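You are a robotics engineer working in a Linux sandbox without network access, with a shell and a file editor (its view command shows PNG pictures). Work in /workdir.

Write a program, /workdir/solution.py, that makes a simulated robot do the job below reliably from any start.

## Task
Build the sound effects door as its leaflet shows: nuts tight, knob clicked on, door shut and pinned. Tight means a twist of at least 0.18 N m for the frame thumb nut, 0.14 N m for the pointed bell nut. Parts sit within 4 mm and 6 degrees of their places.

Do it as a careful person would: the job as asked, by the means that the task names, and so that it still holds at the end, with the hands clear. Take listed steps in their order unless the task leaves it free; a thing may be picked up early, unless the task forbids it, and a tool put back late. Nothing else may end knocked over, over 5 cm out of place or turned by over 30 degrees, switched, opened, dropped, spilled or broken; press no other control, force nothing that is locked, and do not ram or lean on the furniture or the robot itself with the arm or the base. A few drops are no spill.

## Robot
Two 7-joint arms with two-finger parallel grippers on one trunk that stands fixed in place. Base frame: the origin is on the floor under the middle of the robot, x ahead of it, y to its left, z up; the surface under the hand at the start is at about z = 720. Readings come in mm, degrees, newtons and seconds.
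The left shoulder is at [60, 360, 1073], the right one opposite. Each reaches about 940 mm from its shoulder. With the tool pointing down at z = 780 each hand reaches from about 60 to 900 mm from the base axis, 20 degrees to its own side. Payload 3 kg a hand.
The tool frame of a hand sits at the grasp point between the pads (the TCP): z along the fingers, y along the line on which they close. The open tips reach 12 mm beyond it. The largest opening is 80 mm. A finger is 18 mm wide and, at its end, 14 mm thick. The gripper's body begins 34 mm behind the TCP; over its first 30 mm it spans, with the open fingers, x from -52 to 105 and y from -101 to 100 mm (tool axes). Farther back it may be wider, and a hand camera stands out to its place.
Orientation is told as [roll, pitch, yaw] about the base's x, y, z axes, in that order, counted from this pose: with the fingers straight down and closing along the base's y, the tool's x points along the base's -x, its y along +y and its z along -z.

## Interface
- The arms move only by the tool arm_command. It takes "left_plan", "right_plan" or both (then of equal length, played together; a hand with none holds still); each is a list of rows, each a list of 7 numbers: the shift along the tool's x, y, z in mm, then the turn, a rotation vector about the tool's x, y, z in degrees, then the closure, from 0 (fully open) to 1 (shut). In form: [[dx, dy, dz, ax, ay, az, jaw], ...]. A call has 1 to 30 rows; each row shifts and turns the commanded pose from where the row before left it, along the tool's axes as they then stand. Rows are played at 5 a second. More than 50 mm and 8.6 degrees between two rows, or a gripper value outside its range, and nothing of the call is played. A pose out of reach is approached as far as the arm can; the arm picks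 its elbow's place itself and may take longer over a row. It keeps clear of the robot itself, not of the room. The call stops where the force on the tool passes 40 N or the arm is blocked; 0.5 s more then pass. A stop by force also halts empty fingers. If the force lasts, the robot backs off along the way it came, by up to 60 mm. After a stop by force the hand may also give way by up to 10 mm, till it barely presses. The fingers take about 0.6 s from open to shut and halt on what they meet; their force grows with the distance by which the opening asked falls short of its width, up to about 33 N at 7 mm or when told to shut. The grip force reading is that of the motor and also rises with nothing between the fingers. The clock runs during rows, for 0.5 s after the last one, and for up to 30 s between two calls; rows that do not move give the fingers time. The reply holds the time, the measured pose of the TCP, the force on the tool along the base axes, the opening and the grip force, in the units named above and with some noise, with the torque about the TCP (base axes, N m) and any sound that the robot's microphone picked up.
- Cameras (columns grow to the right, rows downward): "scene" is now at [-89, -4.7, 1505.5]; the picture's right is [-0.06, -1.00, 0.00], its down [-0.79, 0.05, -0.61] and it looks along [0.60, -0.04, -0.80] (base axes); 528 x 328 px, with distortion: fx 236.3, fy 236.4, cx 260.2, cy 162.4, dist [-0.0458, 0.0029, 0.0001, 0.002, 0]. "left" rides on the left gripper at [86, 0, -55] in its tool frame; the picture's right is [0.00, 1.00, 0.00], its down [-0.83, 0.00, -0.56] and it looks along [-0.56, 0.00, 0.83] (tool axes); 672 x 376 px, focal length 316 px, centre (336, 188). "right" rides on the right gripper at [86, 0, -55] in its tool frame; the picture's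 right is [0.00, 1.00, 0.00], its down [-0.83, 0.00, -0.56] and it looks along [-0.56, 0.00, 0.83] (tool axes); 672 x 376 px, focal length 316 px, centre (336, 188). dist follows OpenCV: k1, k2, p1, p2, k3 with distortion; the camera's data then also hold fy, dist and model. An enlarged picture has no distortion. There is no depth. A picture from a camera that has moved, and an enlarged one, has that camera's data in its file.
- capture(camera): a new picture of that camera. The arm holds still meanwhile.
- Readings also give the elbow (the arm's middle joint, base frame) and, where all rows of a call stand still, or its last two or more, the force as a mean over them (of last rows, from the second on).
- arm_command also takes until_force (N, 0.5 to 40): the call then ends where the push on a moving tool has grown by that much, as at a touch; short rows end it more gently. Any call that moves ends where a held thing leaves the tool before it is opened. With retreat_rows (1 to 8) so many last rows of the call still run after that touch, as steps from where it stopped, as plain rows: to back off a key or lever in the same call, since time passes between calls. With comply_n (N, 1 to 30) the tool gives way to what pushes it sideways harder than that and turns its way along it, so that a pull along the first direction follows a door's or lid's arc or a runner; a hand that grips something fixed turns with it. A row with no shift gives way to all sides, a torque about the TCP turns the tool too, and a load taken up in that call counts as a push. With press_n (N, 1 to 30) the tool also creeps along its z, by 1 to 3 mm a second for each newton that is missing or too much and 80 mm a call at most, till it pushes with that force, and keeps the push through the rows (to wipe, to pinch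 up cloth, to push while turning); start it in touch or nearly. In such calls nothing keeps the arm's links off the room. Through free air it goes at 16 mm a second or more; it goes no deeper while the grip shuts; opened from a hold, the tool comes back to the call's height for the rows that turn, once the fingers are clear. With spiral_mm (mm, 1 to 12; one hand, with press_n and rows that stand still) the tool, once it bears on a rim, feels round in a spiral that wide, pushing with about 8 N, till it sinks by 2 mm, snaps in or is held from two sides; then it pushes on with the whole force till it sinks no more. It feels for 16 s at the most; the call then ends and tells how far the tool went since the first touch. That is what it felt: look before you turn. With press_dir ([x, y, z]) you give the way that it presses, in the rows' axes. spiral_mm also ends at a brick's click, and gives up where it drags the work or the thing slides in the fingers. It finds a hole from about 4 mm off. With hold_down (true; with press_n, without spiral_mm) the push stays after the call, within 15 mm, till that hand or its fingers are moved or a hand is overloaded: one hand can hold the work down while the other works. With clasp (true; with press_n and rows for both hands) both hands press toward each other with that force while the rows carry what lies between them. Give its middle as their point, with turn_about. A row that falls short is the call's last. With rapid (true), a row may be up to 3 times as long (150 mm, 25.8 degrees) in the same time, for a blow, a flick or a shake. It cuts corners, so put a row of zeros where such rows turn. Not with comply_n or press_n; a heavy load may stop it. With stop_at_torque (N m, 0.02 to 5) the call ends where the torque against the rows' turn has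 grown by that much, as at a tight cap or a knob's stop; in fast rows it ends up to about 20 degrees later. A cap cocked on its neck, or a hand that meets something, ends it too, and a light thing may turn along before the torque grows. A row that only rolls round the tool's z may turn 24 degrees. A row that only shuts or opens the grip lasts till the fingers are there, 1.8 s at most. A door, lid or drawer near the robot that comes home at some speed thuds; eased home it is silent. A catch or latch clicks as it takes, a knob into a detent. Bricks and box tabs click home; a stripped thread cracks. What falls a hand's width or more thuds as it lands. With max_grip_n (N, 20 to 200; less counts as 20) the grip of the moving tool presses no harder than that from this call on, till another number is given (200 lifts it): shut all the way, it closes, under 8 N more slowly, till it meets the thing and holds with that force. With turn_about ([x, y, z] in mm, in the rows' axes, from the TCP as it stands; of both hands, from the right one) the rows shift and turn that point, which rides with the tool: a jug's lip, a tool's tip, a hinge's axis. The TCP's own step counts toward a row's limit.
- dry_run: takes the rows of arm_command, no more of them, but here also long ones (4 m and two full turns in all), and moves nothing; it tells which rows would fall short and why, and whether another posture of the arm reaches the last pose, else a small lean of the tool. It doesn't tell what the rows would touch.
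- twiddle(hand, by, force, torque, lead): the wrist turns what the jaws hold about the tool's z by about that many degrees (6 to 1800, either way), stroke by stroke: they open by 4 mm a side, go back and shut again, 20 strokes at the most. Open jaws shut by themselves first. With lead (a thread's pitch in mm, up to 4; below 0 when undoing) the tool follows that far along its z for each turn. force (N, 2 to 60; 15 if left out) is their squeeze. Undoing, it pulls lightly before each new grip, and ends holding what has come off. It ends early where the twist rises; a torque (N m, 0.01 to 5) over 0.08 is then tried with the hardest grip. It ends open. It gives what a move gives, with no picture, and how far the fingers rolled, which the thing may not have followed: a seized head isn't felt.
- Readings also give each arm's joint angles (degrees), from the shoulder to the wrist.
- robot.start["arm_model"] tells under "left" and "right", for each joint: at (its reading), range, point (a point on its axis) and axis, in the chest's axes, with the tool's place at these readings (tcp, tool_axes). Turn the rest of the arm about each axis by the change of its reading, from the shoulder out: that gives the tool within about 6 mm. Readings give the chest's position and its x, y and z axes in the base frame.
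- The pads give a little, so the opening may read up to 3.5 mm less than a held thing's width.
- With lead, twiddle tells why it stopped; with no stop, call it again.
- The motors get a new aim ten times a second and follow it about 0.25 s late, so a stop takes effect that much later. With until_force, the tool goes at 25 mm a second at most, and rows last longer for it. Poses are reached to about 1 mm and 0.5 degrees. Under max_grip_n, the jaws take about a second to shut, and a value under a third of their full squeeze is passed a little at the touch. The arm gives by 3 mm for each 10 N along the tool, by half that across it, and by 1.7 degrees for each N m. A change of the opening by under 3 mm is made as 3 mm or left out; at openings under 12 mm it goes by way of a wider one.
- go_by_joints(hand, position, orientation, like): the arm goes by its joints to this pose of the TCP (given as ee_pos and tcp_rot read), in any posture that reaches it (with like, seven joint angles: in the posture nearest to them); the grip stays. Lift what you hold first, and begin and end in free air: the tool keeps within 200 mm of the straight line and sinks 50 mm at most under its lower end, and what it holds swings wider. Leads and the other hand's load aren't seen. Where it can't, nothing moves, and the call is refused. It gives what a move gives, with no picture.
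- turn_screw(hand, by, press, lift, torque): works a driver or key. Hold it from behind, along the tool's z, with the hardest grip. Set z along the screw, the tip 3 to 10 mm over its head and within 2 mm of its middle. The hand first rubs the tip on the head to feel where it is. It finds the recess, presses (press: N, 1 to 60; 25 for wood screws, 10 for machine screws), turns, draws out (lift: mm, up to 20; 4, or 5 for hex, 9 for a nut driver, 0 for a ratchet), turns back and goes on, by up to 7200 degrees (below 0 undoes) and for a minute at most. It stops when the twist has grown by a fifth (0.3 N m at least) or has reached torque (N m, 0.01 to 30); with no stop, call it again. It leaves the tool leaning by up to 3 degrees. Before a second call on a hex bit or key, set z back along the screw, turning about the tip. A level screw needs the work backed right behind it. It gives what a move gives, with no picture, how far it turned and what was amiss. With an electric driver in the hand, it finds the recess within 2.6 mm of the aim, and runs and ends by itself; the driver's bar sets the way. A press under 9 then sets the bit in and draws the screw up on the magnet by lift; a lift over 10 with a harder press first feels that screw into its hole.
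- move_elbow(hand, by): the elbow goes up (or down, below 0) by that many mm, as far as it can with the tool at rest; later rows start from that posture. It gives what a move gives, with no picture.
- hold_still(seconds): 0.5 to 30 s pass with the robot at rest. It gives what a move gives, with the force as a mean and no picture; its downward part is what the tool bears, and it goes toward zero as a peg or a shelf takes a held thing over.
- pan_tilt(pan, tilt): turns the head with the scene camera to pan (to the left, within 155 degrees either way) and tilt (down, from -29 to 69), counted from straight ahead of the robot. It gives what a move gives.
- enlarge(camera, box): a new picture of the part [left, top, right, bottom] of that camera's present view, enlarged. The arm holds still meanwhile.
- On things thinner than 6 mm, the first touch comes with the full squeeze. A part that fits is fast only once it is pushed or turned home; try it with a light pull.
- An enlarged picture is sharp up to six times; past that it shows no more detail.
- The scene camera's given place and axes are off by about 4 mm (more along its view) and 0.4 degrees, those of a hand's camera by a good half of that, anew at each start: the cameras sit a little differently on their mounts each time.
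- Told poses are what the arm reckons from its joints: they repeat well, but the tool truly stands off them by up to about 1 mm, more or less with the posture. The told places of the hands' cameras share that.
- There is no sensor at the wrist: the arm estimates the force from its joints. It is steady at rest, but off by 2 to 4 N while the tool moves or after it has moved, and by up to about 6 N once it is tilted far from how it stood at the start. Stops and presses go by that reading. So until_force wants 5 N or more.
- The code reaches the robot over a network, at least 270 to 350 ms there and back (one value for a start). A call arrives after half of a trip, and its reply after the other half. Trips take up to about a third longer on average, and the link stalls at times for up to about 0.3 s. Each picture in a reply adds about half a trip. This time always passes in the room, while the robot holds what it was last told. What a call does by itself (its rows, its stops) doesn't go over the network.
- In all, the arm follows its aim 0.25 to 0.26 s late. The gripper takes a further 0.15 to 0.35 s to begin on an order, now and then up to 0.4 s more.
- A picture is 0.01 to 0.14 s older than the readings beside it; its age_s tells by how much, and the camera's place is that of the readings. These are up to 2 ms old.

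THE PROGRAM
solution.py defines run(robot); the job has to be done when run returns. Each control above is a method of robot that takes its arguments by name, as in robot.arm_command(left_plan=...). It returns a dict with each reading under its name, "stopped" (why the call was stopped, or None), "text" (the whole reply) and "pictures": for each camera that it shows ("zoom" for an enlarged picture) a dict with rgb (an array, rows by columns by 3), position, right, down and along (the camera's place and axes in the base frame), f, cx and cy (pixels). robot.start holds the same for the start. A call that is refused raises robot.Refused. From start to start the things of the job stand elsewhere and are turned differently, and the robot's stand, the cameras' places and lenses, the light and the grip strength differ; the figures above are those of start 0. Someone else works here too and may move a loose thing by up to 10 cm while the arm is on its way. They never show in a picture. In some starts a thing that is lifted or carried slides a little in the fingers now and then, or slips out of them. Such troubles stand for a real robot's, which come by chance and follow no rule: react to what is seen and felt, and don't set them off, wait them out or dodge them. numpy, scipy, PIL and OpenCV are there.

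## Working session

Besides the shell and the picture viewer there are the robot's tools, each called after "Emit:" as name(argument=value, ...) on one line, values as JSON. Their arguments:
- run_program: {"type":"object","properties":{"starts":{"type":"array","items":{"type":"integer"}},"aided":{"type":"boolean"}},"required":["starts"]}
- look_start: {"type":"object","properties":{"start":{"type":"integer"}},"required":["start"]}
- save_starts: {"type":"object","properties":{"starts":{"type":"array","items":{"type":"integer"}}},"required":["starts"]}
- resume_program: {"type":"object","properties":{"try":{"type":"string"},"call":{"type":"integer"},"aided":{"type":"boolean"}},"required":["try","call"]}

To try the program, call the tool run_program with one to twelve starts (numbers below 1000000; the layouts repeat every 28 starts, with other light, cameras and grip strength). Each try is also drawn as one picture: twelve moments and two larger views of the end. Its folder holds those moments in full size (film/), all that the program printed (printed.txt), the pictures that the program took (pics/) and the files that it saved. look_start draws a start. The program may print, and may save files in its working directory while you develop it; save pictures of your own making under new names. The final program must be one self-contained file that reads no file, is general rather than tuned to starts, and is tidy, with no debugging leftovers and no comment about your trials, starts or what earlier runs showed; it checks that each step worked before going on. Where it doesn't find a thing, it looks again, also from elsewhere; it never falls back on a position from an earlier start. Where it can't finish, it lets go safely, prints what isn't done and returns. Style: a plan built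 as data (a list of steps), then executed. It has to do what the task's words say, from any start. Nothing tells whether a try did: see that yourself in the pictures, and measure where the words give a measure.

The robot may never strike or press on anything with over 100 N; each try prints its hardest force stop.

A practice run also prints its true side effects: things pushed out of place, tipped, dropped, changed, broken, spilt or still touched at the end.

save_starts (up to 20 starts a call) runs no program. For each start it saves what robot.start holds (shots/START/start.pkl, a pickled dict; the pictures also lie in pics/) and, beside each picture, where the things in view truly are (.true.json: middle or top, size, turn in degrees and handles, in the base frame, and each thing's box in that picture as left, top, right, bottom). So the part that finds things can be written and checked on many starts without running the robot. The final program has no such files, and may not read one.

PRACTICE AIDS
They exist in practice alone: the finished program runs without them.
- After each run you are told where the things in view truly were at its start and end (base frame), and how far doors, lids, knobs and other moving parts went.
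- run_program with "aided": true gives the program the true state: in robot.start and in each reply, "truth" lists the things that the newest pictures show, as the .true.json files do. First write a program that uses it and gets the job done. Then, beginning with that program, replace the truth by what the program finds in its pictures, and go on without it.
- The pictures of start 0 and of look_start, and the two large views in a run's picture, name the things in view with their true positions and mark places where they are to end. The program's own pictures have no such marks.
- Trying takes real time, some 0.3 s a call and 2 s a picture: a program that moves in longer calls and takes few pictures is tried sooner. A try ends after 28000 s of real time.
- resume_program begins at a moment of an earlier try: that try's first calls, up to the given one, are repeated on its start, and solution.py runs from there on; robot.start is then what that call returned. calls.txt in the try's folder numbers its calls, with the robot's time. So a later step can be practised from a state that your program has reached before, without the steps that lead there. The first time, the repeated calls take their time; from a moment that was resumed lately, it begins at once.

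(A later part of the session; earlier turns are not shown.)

```bash
cd /workdir; cat dev/harness.py dev/lib.py dev/drops.py dev/resume.py; cat dev/ed.py; cat dev/why.py; ls dev runs | head -120
```

```text
# ======== development harness
import pickle, time, zlib, base64, os, traceback, builtins
np.set_printoptions(precision=2,suppress=True,linewidth=170)
RESUME=None
LOG=[]; HEAD=[]
def log(*a): LOG.append(' '.join(map(str,a)))
def head(*a): log(*a); HEAD.append(' '.join(map(str,a)))
class Logged:
    def __init__(s,robot,n=0):
        s._r=robot; s.start=robot.start; s.Refused=robot.Refused; s.log=[]; s.n=n; s.truth={}; s.clock=0; s.note(robot.start)
    def note(s,r):
        s.clock=r.get('clock',s.clock)
        if r.get('truth'): s.last_truth=r['truth']
        for t in r.get('truth') or []:
            k=t['name']
            if k=='frame thumb nut':
                s.nuts=[q for q in getattr(s,'nuts',[]) if np.linalg.norm(np.subtract(q['centre'],t['centre']))>20]+[t]
            s.truth[k]=t
    def __getattr__(s,n):
        if n in('nuts','last_truth'): raise AttributeError(n)
        def f(**kw):
            s.n+=1
            try: r=getattr(s._r,n)(**kw)
            except s._r.Refused as e:
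                head(f'  [{s.n}] REFUSED {n}: {e}'); raise
            s.log.append((s.n,n,kw,{k:v for k,v in r.items() if k not in('pictures',)})); s.note(r)
            extra=[l for l in r.get('text','').split('\n') if not l.startswith(('left_','right_','clock','chest','head pan','stops so far','left joints allow','right joints allow'))]
            if n not in('capture','enlarge') and (extra or r.get('stopped') or 'until_force' in kw):
                h='left' if 'left_plan' in kw or kw.get('hand')=='left' else 'right'
                if extra or r.get('stopped') or np.linalg.norm(r[h+'_ft_force'])>5: log(f'  [{s.n}] {n} {h} F={r[h+"_ft_force"]} z={r[h+"_ee_pos"][2]} w={r[h+"_grip_width"]} stopped={(r.get("stopped") or "").replace("the force on the tool changed by as much as until_force asks","TOUCH")[:110]}',*[e for e in extra if str(r.get('stopped')) not in e])
            return r
        return f
TRUE={'door plinth':'plinth','hinge post':'hinge post','latch post':'latch post','small door':'door','lintel':'lintel','bell dome':'dome','locking pin':'pin','china door knob':'knob','frame thumb nut':'nut','pointed bell nut':'bell nut','slotted door rest':'door rest','door leaflet':'leaflet','pin block':'pin block'}
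def true_poses(things):
    out={}
    for t in things:
        n=TRUE.get(t['name'])
        if n is None: continue
        x,y,z=t['centre']; T=shift(x,y,720)@turn(Z,t['yaw'])
        if n=='nut': n='second nut' if 'first nut' in out else 'first nut'
        if n=='door': T=T@shift(-2.2,11,0)
        if n=='pin': T=T@turn(Z,90)
        out[n]=T@LAID_OUT['thumb nut' if n.endswith('t nut') or n.endswith('d nut') else n]
    return out
def hull_bare(cell):
    from scipy.spatial import Delaunay
    D=Delaunay(np.vstack([t.points()[::10,:2] for t in cell.known()]))
    cell.table=Table.__new__(Table); cell.table.clutter=np.zeros((0,3)); cell.table.margin=lambda p:np.where(D.find_simplex(p[...,:2])>=0,100,0)
def wtxt(w): return '>'.join(f'{s.arm.side[0]}{s.grip.tilt:.0f}'+(f'@{s.grip.tool[2,3]:.0f}' if s.grip.tool[2,3]>40 or s.grip.tool[2,3]<0 else '') for s in (w.stands if w.meetings else w.stands[:1]))+f' {w.cost:.1f}'
THING_KEYS=('shape','skin','symmetries','fitted_by','body')
def get_state(c):
    return dict(things={n:({k:v for k,v in t.__dict__.items() if k not in THING_KEYS},t.fitted_by and PLAN.index(t.fitted_by)) for n,t in c.things.items()},
                arms=[(a.jaw,a.lens,a.load and a.load.name,a.in_hand,a.grip and a.grip.tool) for a in c.arms],
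                readings={k:v for k,v in c.readings.items() if k not in('pictures','truth','text')},n=c.robot.n,
                table=c.table and (c.table.clutter,c.table.margins),
                extra={k:v for k,v in c.__dict__.items() if k not in('robot','readings','arms','things','table','done')},ndone=len(c.done))
def set_state(c,S):
    for n,(d,k) in S['things'].items(): c[n].__dict__.update(d); c[n].fitted_by=None if k is None else PLAN[k]
    for a,(j,l,n,h,g) in zip(c.arms,S['arms']):
        a.jaw,a.lens,a.load,a.in_hand=j,l,n and c[n],h
        if n: a.grip=min(grips_for(c[n].kind),key=lambda q:np.abs(q.tool-g).sum())
    if S['table']:
        t=c.table=Table.__new__(Table); t.clutter,t.margins=S['table']
        x,y=np.indices(t.CELLS)*t.CELL+t.CORNER[:,None,None]; t.grid=np.dstack([x,y,0*x+TABLE_Z])
    c.__dict__.update(S.get('extra',{})); c.done=PLAN[:S.get('ndone',0)]
def pack(p):
    d={k:v for k,v in p.__dict__.items() if k not in('_smooth','rgb') and not k.startswith('_')}; d['jpg']=cv2.imencode('.jpg',np.uint8(p.rgb),[1,97,cv2.IMWRITE_JPEG_SAMPLING_FACTOR,cv2.IMWRITE_JPEG_SAMPLING_FACTOR_444])[1]; return d
def unpack(d):
    p=Picture.__new__(Picture); p.__dict__.update(d); p.rgb=cv2.imdecode(d['jpg'],1); p._smooth={}; return p
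def fmt(d): return '['+' '.join('%.1f'%x for x in d)+']'
EXAMS=[]; MEAS=[]; STATES={}; FINDS=[]; CELL=[]
def wrap(owner,name):
    def deco(f):
        old=owner[name] if isinstance(owner,dict) else getattr(owner,name)
        new=lambda *a,**k:f(old,*a,**k)
        owner.__setitem__(name,new) if isinstance(owner,dict) else setattr(owner,name,new)
    return deco
def truth_of(c,name):
    k={v:k for k,v in TRUE.items()}.get(name)
    ts=[c.robot.truth[k]] if k in c.robot.truth else getattr(c.robot,'nuts',[])[-2:] if not k else []
    return ' '.join(f"{t['centre']} yaw {t['yaw']} tilt {t.get('tilt')}" for t in ts)
def instrument():
    g=globals(); last={}; packed={}
    @wrap(Cell,'attempt')
    def _(old,c,*a,**k):
        r=old(c,*a,**k); last['all'].append(r[1]); return r
    @wrap(Cell,'measure')
    def _(old,c,pictures,things,*a,**k):
        S=get_state(c); before=[t.pose for t in things]; hb=[c.holder(t) and c.holder(t).in_hand for t in things]; last['all']=[]
        r=old(c,pictures,things,*a,**k); sh=max(last['all'],key=sum)
        MEAS.append(dict(state=S,after=get_state(c),pictures=[pack(p) for p in pictures],things=[t.name for t in things],shares=sh))
        msg=[]
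        for t,b,h,s in zip(things,before,hb,sh):
            d=twist(c.holder(t).in_hand@inv(h)) if h is not None else twist(inv(b)@t.pose)
            if t is things[0] or s<.7 or np.abs(d).max()>1.5 and t.name in('plinth','door'):
                msg.append(f'{t.name}{"*" if h is not None else ""} {s:.2f}'+(' '+fmt(d) if np.abs(d).max()>.95 else ''))
        log(f'  [{c.robot.n}] m{len(MEAS)-1} {pictures[0].camera[0]}{len(pictures)}',' | '.join(msg),'UNSEEN' if r else '')
        return r
    @wrap(g,'sightings')
    def _(old,c,search,t,rests,middle,radius,lean=0):
        S=get_state(c); r=old(c,search,t,rests,middle,radius,lean); p=search.picture
        if id(p) not in packed: packed[id(p)]=(p,pack(p))
        FINDS.append(dict(state=S,pic=packed[id(p)][1],lens=p.lens,thing=t.name,rests=rests,middle=middle,radius=radius,lean=lean,found=r[:4],truth=getattr(c.robot,'last_truth',None)))
        o=[s for s,P,_ in r if P is not None and r[0][1] is not None and (gap(P,r[0][1])[0]>10 or t.kind in('plinth','door','pin') and angle_between(P[:3,0]+P[:3,2],r[0][1][:3,0]+r[0][1][:3,2])>20)]
        log(f'  [{c.robot.n}] f{len(FINDS)-1} {p.camera} {t.name} {r[0][0]:.2f}/{max(o,default=0):.2f}',r[0][1] is not None and fmt(apply(r[0][1],t.skin).mean(axis=0)),truth_of(c,t.name)); return r
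    @wrap(g,'fetch')
    def _(old,c,part,way): log(f'  fetch {part.name} {wtxt(way)}'); return old(c,part,way)
    @wrap(Arm,'travel')
    def _(old,a,goal,*x,**k):
        old(a,goal,*x,**k); cl=a.cell.room().clearance(a.link_solids(a.joints),60)[0]
        if cl<25: log('  links clear',cl.round(),'dev',(a.joints-goal).round())
    @wrap(Fitting,'enter')
    def _(old,f,*a):
        r=old(f,*a); log('  height %.1f'%f.height()); return r
    @wrap(g,'persist')
    def _(old,c,action,st):
        label=action.__name__.split('_')[0]+' '+st.part
        if RESUME and label in RESUME_DONE and action is not bring_within_reach: return
        if RESUME and action is bring_within_reach and 'fit '+st.part in RESUME_DONE: return
        mark(c,label); first=[RESUME and RESUME_STATE.pop('recover',0)]
        def act(c,st):
            if first.pop() if first else 0: raise Trouble('resumed')
            return action(c,st)
        old(c,act,st); DONE.append(label)
        if action is fit_part: log('  seat error',fmt(twist(inv(st.seat(c))@c[st.part].pose)),truth_of(c,st.part))
    @wrap(g,'recover')
    def _(old,c,*a,**k):
        mark(c,f'recover {c.robot.n}'); return old(c,*a,**k)
    @wrap(g,'find_kit')
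    def _(old,c):
        CELL.append(c)
        if RESUME: set_state(c,RESUME_STATE); c.done=[]; g['choose_ajar']=lambda c:0; return
        old(c); log('lenses',*[fmt(twist(inv(LENS)@a.lens)) for a in c.arms],fmt(twist(c.scene_lens)),'clutter',len(c.table.clutter))
    @wrap(g,'weigh')
    def _(old,c,t,pose,rest,pictures,searches):
        r=old(c,t,pose,rest,pictures,searches); last.setdefault('cases',[]).append(r); last['pics']=pictures; return r
    @wrap(g,'examine')
    def _(old,c,t,pose):
        last['cases']=[]; last['pics']=[]; S=get_state(c); t0=time.process_time(); r=old(c,t,pose); cs=best_first(last['cases'])
        EXAMS.append(dict(state=S,after=get_state(c),thing=t.name,pose=pose,pictures=[pack(p) for p in last['pics']],cases=cs,truth=getattr(c.robot,'last_truth',None)))
        desc=lambda q:f"{q[0]:.2f} {'free' if q[2] is None else 'rest'} {fmt(apply(q[1],t.centre))} up {q[1][2,:3].round(2)}"
        rival=[q for q in cs if abs(q[1][2,2]-cs[0][1][2,2])>.3 or t.kind not in ROUND+('lintel',) and gap(q[1],cs[0][1])[1]>15]
        log(f'  [{c.robot.n}] x{len(EXAMS)-1} EXAMINE {t.name} {r}',*map(desc,cs[:1]),'| rival',*map(desc,rival[:1]),'| true',truth_of(c,t.name),'%.0fs'%(time.process_time()-t0)); return r
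    g['print']=lambda *a:head(f'[{CELL[0].robot.n}]',*a)
DONE=[]; HOOKS=[]
def mark(c,label):
    STATES[label]={**get_state(c),'done':list(DONE)}
    if not label.startswith('bring'): log(f'== {label} call {c.robot.n} t={c.robot.clock:.0f} cpu={time.process_time():.0f}')
real_run=run
def run(robot):
    global RESUME_STATE,RESUME_DONE
    instrument(); r=Logged(robot); [h(robot) for h in HOOKS]
    if RESUME:
        S=RESUME_STATE=pickle.loads(zlib.decompress(base64.b64decode(RESUME))); RESUME_DONE=S['done']; DONE.extend(S['done']); r.n=S['n']
        r.start={**S['readings'],**robot.start,'arm_model':S['readings']['arm_model'],'pictures':{'scene':S['scene']}}
    try: real_run(r)
    except Exception: head(traceback.format_exc(-3))
    finally:
        if CELL: mark(CELL[0],'end')
        sc=dict(r.start['pictures']['scene']); sc['rgb']=np.zeros_like(sc['rgb'])
        pickle.dump(dict(meas=MEAS,states=STATES,log=r.log,finds=FINDS,exams=EXAMS,scene=sc),open('dev.pkl','wb'))
        open('log.txt','w').write('\n'.join(LOG)+'\n'); builtins.print('\n'.join(h[:150] for h in HEAD[-6:]))
exec(open('/workdir/dev/env.py').read())
class Fake:
    def __init__(s): s.start=start(0); s.n=0
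def load(run):
    return pickle.load(open(glob.glob(f'/workdir/runs/{run}*')[0]+'/dev.pkl','rb'))
def cell_at(S):
    f=Fake(); f.start={**f.start,**S['readings']}; c=Cell(f); set_state(c,S); return c
def pics_of(m):
    P=[unpack(d) for d in m['pictures']]
    for a in P:
        for b in P:
            if np.allclose(a.stance,b.stance): a.stance=b.stance
    return P
def draw(im,p,c,names,col):
    solids=[s for t in c.known() for s in t.solids()]+p.blockers
    for n in names:
        t=c[n]
        if t.pose is None: continue
        pts,_,w=t.shape.contour(apply(inv(t.pose),p.eye[:3,3])); pts=apply(t.pose,pts)
        pts=pts[~hidden(pts,p.eye[:3,3],solids)]
        for u,v in p.project(pts)[::2]:
            if 0<=u<im.shape[1]-1 and 0<=v<im.shape[0]-1: im[int(round(v)),int(round(u))]=col
def show(D,ids,out='v/a.png',cols=2,scale=1,only=None):
    I={}
    for i in ids:
        m=D['meas'][i]; a,b=cell_at(m['state']),cell_at(m['after'])
        for k,d in enumerate(m['pictures']):
            if only and k not in only: continue
            p=unpack(d); im=p.rgb.copy(); draw(im,p,a,m['things'],(255,0,0)); draw(im,p,b,m['things'],(0,255,0)); I[f'm{i}.{k} {p.camera}']=dict(rgb=im)
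    sheet(I,list(I),out,cols,True,scale)
def plot(c,extra=(),out='v/a.png',marks=()):
    sets=[(c.room().points[:-1],(0,0,0))]+[(skin(every(a.solids(j)),14),col) for a,j,col in extra]+list(marks)
    im=np.full((520,1200,3),255,np.uint8); k=.42
    if c.table and hasattr(c.table,'margins'): sets.append((c.table.grid[np.abs(c.table.margins-60)<3],(0,200,200)))
    for P,col in sets:
        for u,v in((330-k*P[:,1],510-k*P[:,0]),(700+k*P[:,0],510-k*(P[:,2]-600))):
            ok=(u>0)&(u<1199)&(v>0)&(v<519); im[v[ok].astype(int),u[ok].astype(int)]=col
    cv2.imwrite(out,im)
B,G,Rd=(255,0,0),(0,160,0),(0,0,255)
def refind(D,i):
    f=D['finds'][i]; c=cell_at(f['state']); p=unpack(f['pic']); p.lens=f['lens']; p.eye=p.stance@p.lens; S=Search(p)
    return c,S,f,sightings(c,S,c[f['thing']],f['rests'],f['middle'],f['radius'],f.get('lean',0))

# ---- practice: let parts fall on purpose
DROP_P=0.6; DROP_ONLY=None
def drop_hook(robot):
    rng=np.random.default_rng(int(abs(sum(robot.start['left_ee_pos']))*10)); plan={}; g=globals(); armed={}
    for st in PLAN:
        if (rng.random()<DROP_P if not DROP_ONLY else st.part in DROP_ONLY) and st.drive: plan[st.part]=int(rng.integers(3,24))
    if RESUME and not DROP_ONLY:
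        for n in list(plan):
            if n in RESUME_DROPPED: del plan[n]
    log('drop plan',plan)
    @wrap(g,'pick_up')
    def _(old,c,part,stand):
        old(c,part,stand)
        if part.name in plan: armed[part.name]=plan.pop(part.name)
    @wrap(Arm,'play')
    def _(old,a,poses,**k):
        name=a.load and a.load.name
        if name in armed and sys._getframe(2).f_code.co_name=='travel':
            n=armed[name]
            if n>=len(poses)-2: armed[name]=max(n-len(poses),2); return old(a,poses,**k)
            del armed[name]; ps=list(poses[:n+3]); steps=[twist(inv(p)@q) for p,q in zip([a.pose]+ps,ps)]
            rows=[[*map(float,s),1.0 if i<n-1 else max(0.,1-(a.opening+22)/80)] for i,s in enumerate(steps)]
            a.cell.call('arm_command',**{a.side+'_plan':rows+[[0]*6+rows[-1][6:]]*4}); r=old(a,[a.pose]*5)
            head(f'[{a.cell.robot.n}] DROP {name} row {n} at',fmt(a.pose[:3,3]),'w',a.opening); a.cell.dropped=getattr(a.cell,'dropped',[])+[name]
            r['stopped']='the held thing left the tool'; return r
        return old(a,poses,**k)
import sys
class _D:
    def __contains__(s,n): return n in pickle.loads(zlib.decompress(base64.b64decode(RESUME)))['extra'].get('dropped',[])
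RESUME_DROPPED=_D()
HOOKS.append(drop_hook)
import sys,pickle,zlib,base64,glob
d=glob.glob(f'/workdir/runs/{sys.argv[1]}*')[0]; D=pickle.load(open(d+'/dev.pkl','rb')); S=D['states'][sys.argv[2]]; S['scene']=D['scene']
if sys.argv[2].startswith('recover'): print('NOTE: resumes at the action; recover is forced'); S['recover']=True
open('/workdir/solution.py','a').write(f'\nRESUME={base64.b64encode(zlib.compress(pickle.dumps(S)))!r}\n'); print(d.split('/')[-1],'call',S['n'])
def sub(f,a,b,n=1):
    import glob
    f=glob.glob(f'/workdir/src/{f}*')[0] if f[0].isdigit() else '/workdir/'+f
    s=open(f).read(); assert a in s,(f,a); assert n==0 or s.count(a)==1,(f,a,s.count(a)); open(f,'w').write(s.replace(a,b))
def between(f,a,b,new):
    import glob
    f=glob.glob(f'/workdir/src/{f}*')[0] if f[0].isdigit() else '/workdir/'+f
    s=open(f).read(); i=s.index(a); j=s.index(b,i) if b else len(s); open(f,'w').write(s[:i]+new+s[j:])
# python3 dev/why.py layout part
exec(open('/workdir/dev/fake.py').read().split("if __name__")[0])
def setup(n):
    r=Kin(n); r.layout=n; c=Cell(r); find_kit(c); return c
def why(n,name):
    c=setup(n); st=[s for s in PLAN if s.part==name][0]; part=c[name]
    starts=first_stands(c,part)
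    with foreseeing(c,st): ends=placings(c,st); s2=first_stands(c,part)
    f=lambda L:[f'{s.arm.side[0]}{s.grip.tilt:.0f}:{s.cost:.1f}' for s in sorted(L,key=lambda s:s.cost)[:6]]
    print(n,name,part.pose[:3,3].round(),'starts',f(starts),'later',f(s2),'ends',f(ends),'spots',len(free_spots(c,part)))
    return c
if __name__=='__main__':
    for a in sys.argv[1:]:
        n,name=a.split(':'); why(int(n),name.replace('_',' '))
dev:
a1.py
c1.py
c2.py
c3.py
c4.py
c5.py
dims.py
drops.py
e1.py
e2.py
e3.py
e4.py
e5.py
e6.py
e7.py
e8.py
ed.py
env.py
fake.py
fit1.pkl
fit2.pkl
fit3.pkl
g1.py
harness.py
lg.py
lib.py
lib0.py
m5.py
m6.py
model0.py
ov.py
p1.py
p2.py
p3.py
r1.py
r2.py
r3.py
resume.py
s1.py
tables
tables.py
vf.py
vm.py
vx.py
why.py

runs:
003_start0
004_start0
005_start0
006_start0
007_start0
008_start0
009_start13
010_start13
011_start13
012_start13
013_start13
014_start13
015_start13
016_start13
017_start13
018_start13
019_start13
020_start13
021_start13
022_start13
023_start13
024_start28
024_start29
024_start30
024_start36
024_start38
024_start40
024_start42
024_start44
024_start49
024_start51
024_start52
024_start55
025_start0
025_start1
025_start2
025_start3
025_start4
025_start5
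025_start6
025_start7
026_start0
026_start1
026_start12
026_start2
026_start4
026_start5
026_start6
026_start7
026_start8
027_start10
027_start11
027_start3
027_start9
```

```bash
cd /workdir; cp -r src src_bak_d; cat dev/env.py dev/fake.py dev/vx.py dev/vf.py dev/vm.py; cat /tmp/t5.py | head -40; grep -n "" runs/027_start11/log.txt | tail -45 | cut -c1-260
```

```text
import sys,glob,pickle,time; sys.path.append('/workdir')
for _f in sorted(glob.glob('/workdir/src/*.py')): exec(compile(open(_f).read(),_f,'exec'))
np.set_printoptions(precision=2,suppress=True,linewidth=170)
from pk import sheet
_s=open('/workdir/dev/dims.py').read(); exec(_s[_s.index('def overlay'):])
def start(n): return pickle.load(open(f'/workdir/shots/{n}/start.pkl','rb'))
exec(open('/workdir/dev/harness.py').read())
def repic(d):
    p=Picture.__new__(Picture); p.__dict__.update(d); p._smooth={}; return p
def shot_things(s):
    import truthtab; return truthtab.things(s)
# python3 dev/fake.py 0 1 2 : kinematic dry run with perfect sight
exec(open('/workdir/dev/lib.py').read())
import inspect as _insp, os
def callers(): 
    f=sys._getframe(); out={}
    while f: out.setdefault(f.f_code.co_name,f.f_locals); f=f.f_back
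    return out
class Kin:
    class Refused(Exception): pass
    def __init__(s,n):
        s.start=start(n); s.n=0; s.clock=0; s.R={k:v for k,v in s.start.items() if k not in('pictures','truth')}; s.notes=[]
    def put(s,a,j):
        T=a.tool(j); s.R[a.side+'_ee_pos']=T[:3,3]; s.R[a.side+'_tcp_rot']=told_angles(T); s.R[a.side+'_joint angles']=a.to_reading(j)
    def reply(s,**k): s.n+=1; return {**s.R,'stopped':None,**k}
    def arm_command(s,**kw):
        C=callers(); out={}
        for a in s.cell.arms:
            rows=kw.get(a.side+'_plan')
            if not rows: continue
            T,j=a.pose,a.joints; js=[]
            for r in rows:
                T=T@from_twist(np.array(r[:6])); j2,ok=a.solve(T[None],j[None],10,0.03)
                if not ok[0]: j2,ok=a.solve(T[None],j2,40,0)
                j=j2[0]; js.append(j)
            if gap(a.tool(j),T)[0]>3: out['stopped']='out of reach %.0f'%gap(a.tool(j),T)[0]
            if 'travel' in C:
                cl=s.cell.room(a.other.solids(a.other.joints)).clearance(a.link_solids(np.array(js)),30).min()
                if cl<8: s.notes.append(f'links {cl:.0f}')
            s.put(a,j); s.R[a.side+'_ee_pos']=T[:3,3]; s.R[a.side+'_tcp_rot']=told_angles(T); jaw=rows[-1][6]
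            s.R[a.side+'_grip_width']=80*(1-jaw) if jaw<1 else C['close_on']['grip'].width-1 if 'close_on' in C else a.opening if a.load else 0
        if 'set_down' in C and 'until_force' in kw: out['stopped']='touch'
        if 'nudge' in C: out['heard']='snap'
        return s.reply(**out)
    def go_by_joints(s,hand,like,**k):
        a=[a for a in s.cell.arms if a.side==hand][0]; s.put(a,a.from_reading(like)); return s.reply()
    def twiddle(s,hand,**k):
        s.R[hand+'_grip_width']=34; return s.reply(stopped='torque asked for')
Arm.capture=lambda a:None
Cell.enlarge=lambda *a:[]
Cell.measure=lambda *a,**k:[]
Cell.overview=lambda c,*a:c.park()
def inspect(c,st,p): c[st.part].pose=st.seat(c)
STORED={}
for d in sorted(glob.glob('/workdir/runs/*/dev.pkl')):
    if int(d.split('/')[-2][:3])>=25: STORED[int(d.split('start')[1].split('/')[0])%28]=d
def find_kit(c):
    c.robot.cell=c; globals()['TRIES']=2; n=c.robot.layout; hull=True
    for name,T in true_poses(shot_things(n)).items(): c[name].pose=T
    if c['pin'].pose is None: c['pin'].pose=on_table(800,330,0)@LAID_OUT['pin']
    f=f'/workdir/dev/tables/{n}.pkl'
    if os.path.exists(f):
        S=pickle.load(open(f,'rb')); keep={k:t.pose for k,t in c.things.items()}; set_state(c,{**S,'arms':[(0.,LENS,None,None,None)]*2})
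        for k,t in c.things.items():
            t.rest=LAID_OUT[t.kind]; t.fitted_by=None
            if keep[k] is not None: t.pose=keep[k]
    else: hull_bare(c)
    if JIT:
        rng=np.random.default_rng(JIT+n)
        for t in c.known():
            if t.name not in('door','door rest'): t.pose=on_table(*(t.spot()[:2,3]+rng.normal(0,1.5,2)),azimuth(t.spot()[:3,0])+rng.normal(0,.5))@t.rest
    c.park()
JIT=int(os.environ.get('JIT',0))
_fetch=fetch
_choose=choose_ajar
def choose_ajar(c):
    _choose(c)
    if c.ajar>2: c.robot.notes.append(f'MO ajar {c.ajar}')
_watch=watch_posts
def watch_posts(c,st,s):
    r=_watch(c,st,s)
    if os.environ.get('ALL'): c.robot.notes.append(f'w{s.arm.side[0]}{len(r[0])} {r[1]:.1f}')
    return r
def fetch(c,part,way): c.robot.notes.append(('' if 'move_to_better_spot' not in callers() else 'MOVE ')+f'{part.name[:5]} {wtxt(way)}'); return _fetch(c,part,way)
def dry(n):
    r=Kin(n); r.layout=n; t=time.process_time(); g=globals(); g['print']=lambda *a:r.notes.append('!! '+' '.join(map(str,a)).replace('Trouble with the step ','')) if 'is built' not in a[0] else 0
    try: real_run(r)
    except Exception: r.notes.append(traceback.format_exc(-2)[-600:].join(('Tr ','')))
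    del g['print']; print(n,' | '.join(x for x in r.notes if os.environ.get('ALL') or x[:2] in('!!','Tr','MO') or '>' in x or x.startswith('links')),'%.0fs'%(time.process_time()-t),flush=True); return r
if __name__=='__main__':
    for n in map(int,sys.argv[1:]): dry(n)
exec(open('/workdir/dev/lib.py').read())
if __name__=='__main__':
    D=load(sys.argv[1]); I={}
    for i in map(int,sys.argv[2:]):
        x=D['exams'][i]; c=cell_at(x['state']); t=c[x['thing']]; t.pose=x['cases'][0][1] if x['cases'] else None
        for k,d in enumerate(x['pictures']):
            p=unpack(d); im=p.rgb.copy(); draw(im,p,c,[t.name],(0,255,0)); I[f'x{i}.{k} {p.camera}']=dict(rgb=im)
    sheet(I,list(I),'v/a.png',2,True,1)
exec(open('/workdir/dev/lib.py').read())
if __name__=='__main__':
    D=load(sys.argv[1]); I={}
    for i in map(int,sys.argv[2:]):
        c,S,f,r=refind(D,i); p=S.picture; im=p.rgb.copy(); t=c[f['thing']]; print(i,[(round(s,2),P is not None and P[:3,3].round()) for s,P,_ in r[:3]])
        t.pose=r[0][1]; draw(im,p,c,[t.name],(0,255,0)); pm=np.uint8(np.dstack([S.painted(t.kind),S.painted('table')*.5,S.painted(t.kind)])*255)
        if p.camera=='scene':
            u,v=np.clip(p.project(t.pose[:3,3] if t.pose is not None else f['middle']).astype(int),(336,188),(1164,712)); im,pm=(a[v-188:v+188,u-336:u+336] for a in(im,pm))
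        I[f'f{i} {t.name}']=dict(rgb=np.ascontiguousarray(im)); I[f'f{i} paint']=dict(rgb=np.ascontiguousarray(pm))
    sheet(I,list(I),'v/a.png',2,True,.8)
exec(open('/workdir/dev/lib.py').read())
show(load(sys.argv[1]),[int(x) for x in sys.argv[2:]])
exec(open('/workdir/dev/lib.py').read())
out=[]
for run in sys.argv[2:]:
    D=load(run)
    for i,m in enumerate(D['meas']):
        c=cell_at(m['after']); P=pics_of(m); T=[c[n] for n in m['things']]
        if any(t.pose is None for t in T): continue
        LASTS.clear(); c.attempt(P,T,(1.2,.8))
        for k,(t,(f,e)) in enumerate(zip(T,LASTS)): out.append((run,i,t.kind,k,bool(c.holder(t)),bool(t.fitted_by),len(P),P[0].camera,f,e))
pickle.dump(out,open(sys.argv[1],'wb'))
94:  [263] m16 l1 hinge post 0.72 UNSEEN
95:[263] Trouble with the step 'stand the hinge post in its socket': the hinge post is not where it was.
96:== recover 263 call 263 t=753 cpu=322
97:  [274] m17 s1 plinth 0.98 
98:  [284] f44 scene hinge post 0.98/0.87 [557.4 271.2 741.5] [572.0, 278.0, 734.0] yaw 116.0 tilt 90
99:  [287] f45 left hinge post 0.96/0.72 [563.9 273.6 733.8] [572.0, 278.0, 734.0] yaw 116.0 tilt 90
100:  [289] f46 left hinge post 0.59/0.41 [504.5 335.7 791.1] [572.0, 278.0, 734.0] yaw 116.0 tilt 90
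101:  [289] x9 EXAMINE hinge post False 0.27 free [475.8 165.6 778.0] up [-0.04 -1.   -0.09] | rival 0.24 free [476.0 364.1 761.3] up [0.75 0.67 0.01] | true [572.0, 278.0, 734.0] yaw 116.0 tilt 90 13s
102:  [291] f47 left hinge post 0.89/0.70 [562.3 272.5 739.0] [572.0, 278.0, 734.0] yaw 116.0 tilt 90
103:  [293] f48 left hinge post 0.93/0.69 [564.8 275.0 735.0] [572.0, 278.0, 734.0] yaw 116.0 tilt 90
104:  [293] x10 EXAMINE hinge post False 0.50 rest [559.5 272.6 772.8] up [-1. -0.  0.] | rival 0.25 rest [560.9 269.3 773.2] up [-1. -0. -0.] | true [572.0, 278.0, 734.0] yaw 116.0 tilt 90 15s
105:  [295] f49 left hinge post 0.93/0.80 [560.5 277.5 730.8] [572.0, 278.0, 734.0] yaw 116.0 tilt 90
106:  [297] f50 left hinge post 0.70/0.63 [403.1 98.2 777.4] [572.0, 278.0, 734.0] yaw 116.0 tilt 90
107:  [299] f51 left hinge post 0.66/0.66 [383.0 47.6 785.3] [572.0, 278.0, 734.0] yaw 116.0 tilt 90
108:  [299] x11 EXAMINE hinge post False 0.44 free [399.9 81.3 819.5] up [ 0.85  0.52 -0.06] | rival 0.36 free [417.1 61.3 823.7] up [-0.94  0.31  0.17] | true [572.0, 278.0, 734.0] yaw 116.0 tilt 90 25s
109:  [301] f52 left hinge post 0.80/0.68 [428.0 109.0 754.9] [572.0, 278.0, 734.0] yaw 116.0 tilt 90
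110:  [303] f53 left hinge post 0.70/0.68 [540.3 239.4 743.7] [572.0, 278.0, 734.0] yaw 116.0 tilt 90
111:  [303] x12 EXAMINE hinge post False 0.48 free [410.7 41.2 807.2] up [0.6  0.8  0.05] | rival 0.37 rest [521.7 209.3 774.7] up [ 1. -0. -0.] | true [572.0, 278.0, 734.0] yaw 116.0 tilt 90 32s
112:  [303] f54 scene hinge post 0.98/0.86 [557.6 271.3 741.3] [572.0, 278.0, 734.0] yaw 116.0 tilt 90
113:  [305] f55 left hinge post 0.66/0.65 [404.2 100.3 765.9] [572.0, 278.0, 734.0] yaw 116.0 tilt 90
114:  [307] f56 left hinge post 0.75/0.64 [455.9 5.8 797.9] [572.0, 278.0, 734.0] yaw 116.0 tilt 90
115:  [307] x13 EXAMINE hinge post False 0.46 free [438.0 40.2 812.3] up [ 0.86  0.51 -0.05] | rival 0.41 free [444.7 33.4 816.3] up [-0.44 -0.9   0.06] | true [572.0, 278.0, 734.0] yaw 116.0 tilt 90 25s
116:  [309] f57 left hinge post 0.96/0.66 [564.0 274.0 733.7] [572.0, 278.0, 734.0] yaw 116.0 tilt 90
117:  [311] f58 left hinge post 0.00/0.00 False [572.0, 278.0, 734.0] yaw 116.0 tilt 90
118:  [311] x14 EXAMINE hinge post False 0.25 rest [534.9 250.1 773.3] up [-1.  0. -0.] | rival 0.15 rest [560.1 270.6 774.9] up [ 1.  0. -0.] | true [572.0, 278.0, 734.0] yaw 116.0 tilt 90 10s
119:  [322] f59 scene hinge post 0.97/0.89 [559.6 268.5 742.5] [572.0, 278.0, 734.0] yaw 116.0 tilt 90
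120:  [324] f60 left hinge post 0.89/0.71 [561.7 273.5 738.3] [572.0, 278.0, 734.0] yaw 116.0 tilt 90
121:  [326] f61 left hinge post 0.89/0.76 [564.8 274.6 734.8] [572.0, 278.0, 734.0] yaw 116.0 tilt 90
122:  [326] x15 EXAMINE hinge post True 0.68 rest [553.4 258.1 733.5] up [-1.  0. -0.] | rival 0.40 rest [553.9 263.7 738.3] up [ 0.69  0.72 -0.  ] | true [572.0, 278.0, 734.0] yaw 116.0 tilt 90 18s
123:[326] Trouble with the step 'stand the hinge post in its socket': no way is found to fit the hinge post.
124:== recover 326 call 326 t=1042 cpu=534
125:  [337] m18 s1 plinth 0.98 
126:[337] Trouble with the step 'stand the hinge post in its socket': no way is found to fit the hinge post.
127:== recover 337 call 337 t=1064 cpu=535
128:  [347] m19 s1 plinth 0.99 
129:[347] Trouble with the step 'stand the hinge post in its socket': no way is found to fit the hinge post.
130:== recover 347 call 347 t=1071 cpu=537
131:  [357] m20 s1 plinth 0.99 
132:[357] Trouble with the step 'stand the hinge post in its socket': no way is found to fit the hinge post.
133:== recover 357 call 357 t=1079 cpu=538
134:  [367] m21 s1 plinth 0.98 
135:[367] Trouble with the step 'stand the hinge post in its socket': no way is found to fit the hinge post.
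136:[367] Stopping: the step 'stand the hinge post in its socket' is given up.
137:[367] Not done: stand the hinge post in its socket; stand the latch post in its socket; hang the door; click the knob on; shut the door; pin the door; lay the lintel on the posts; tighten a thumb nut on the hinge post; tighten a thumb nut on the latch post
138:== end call 367 t=1086 cpu=539
```

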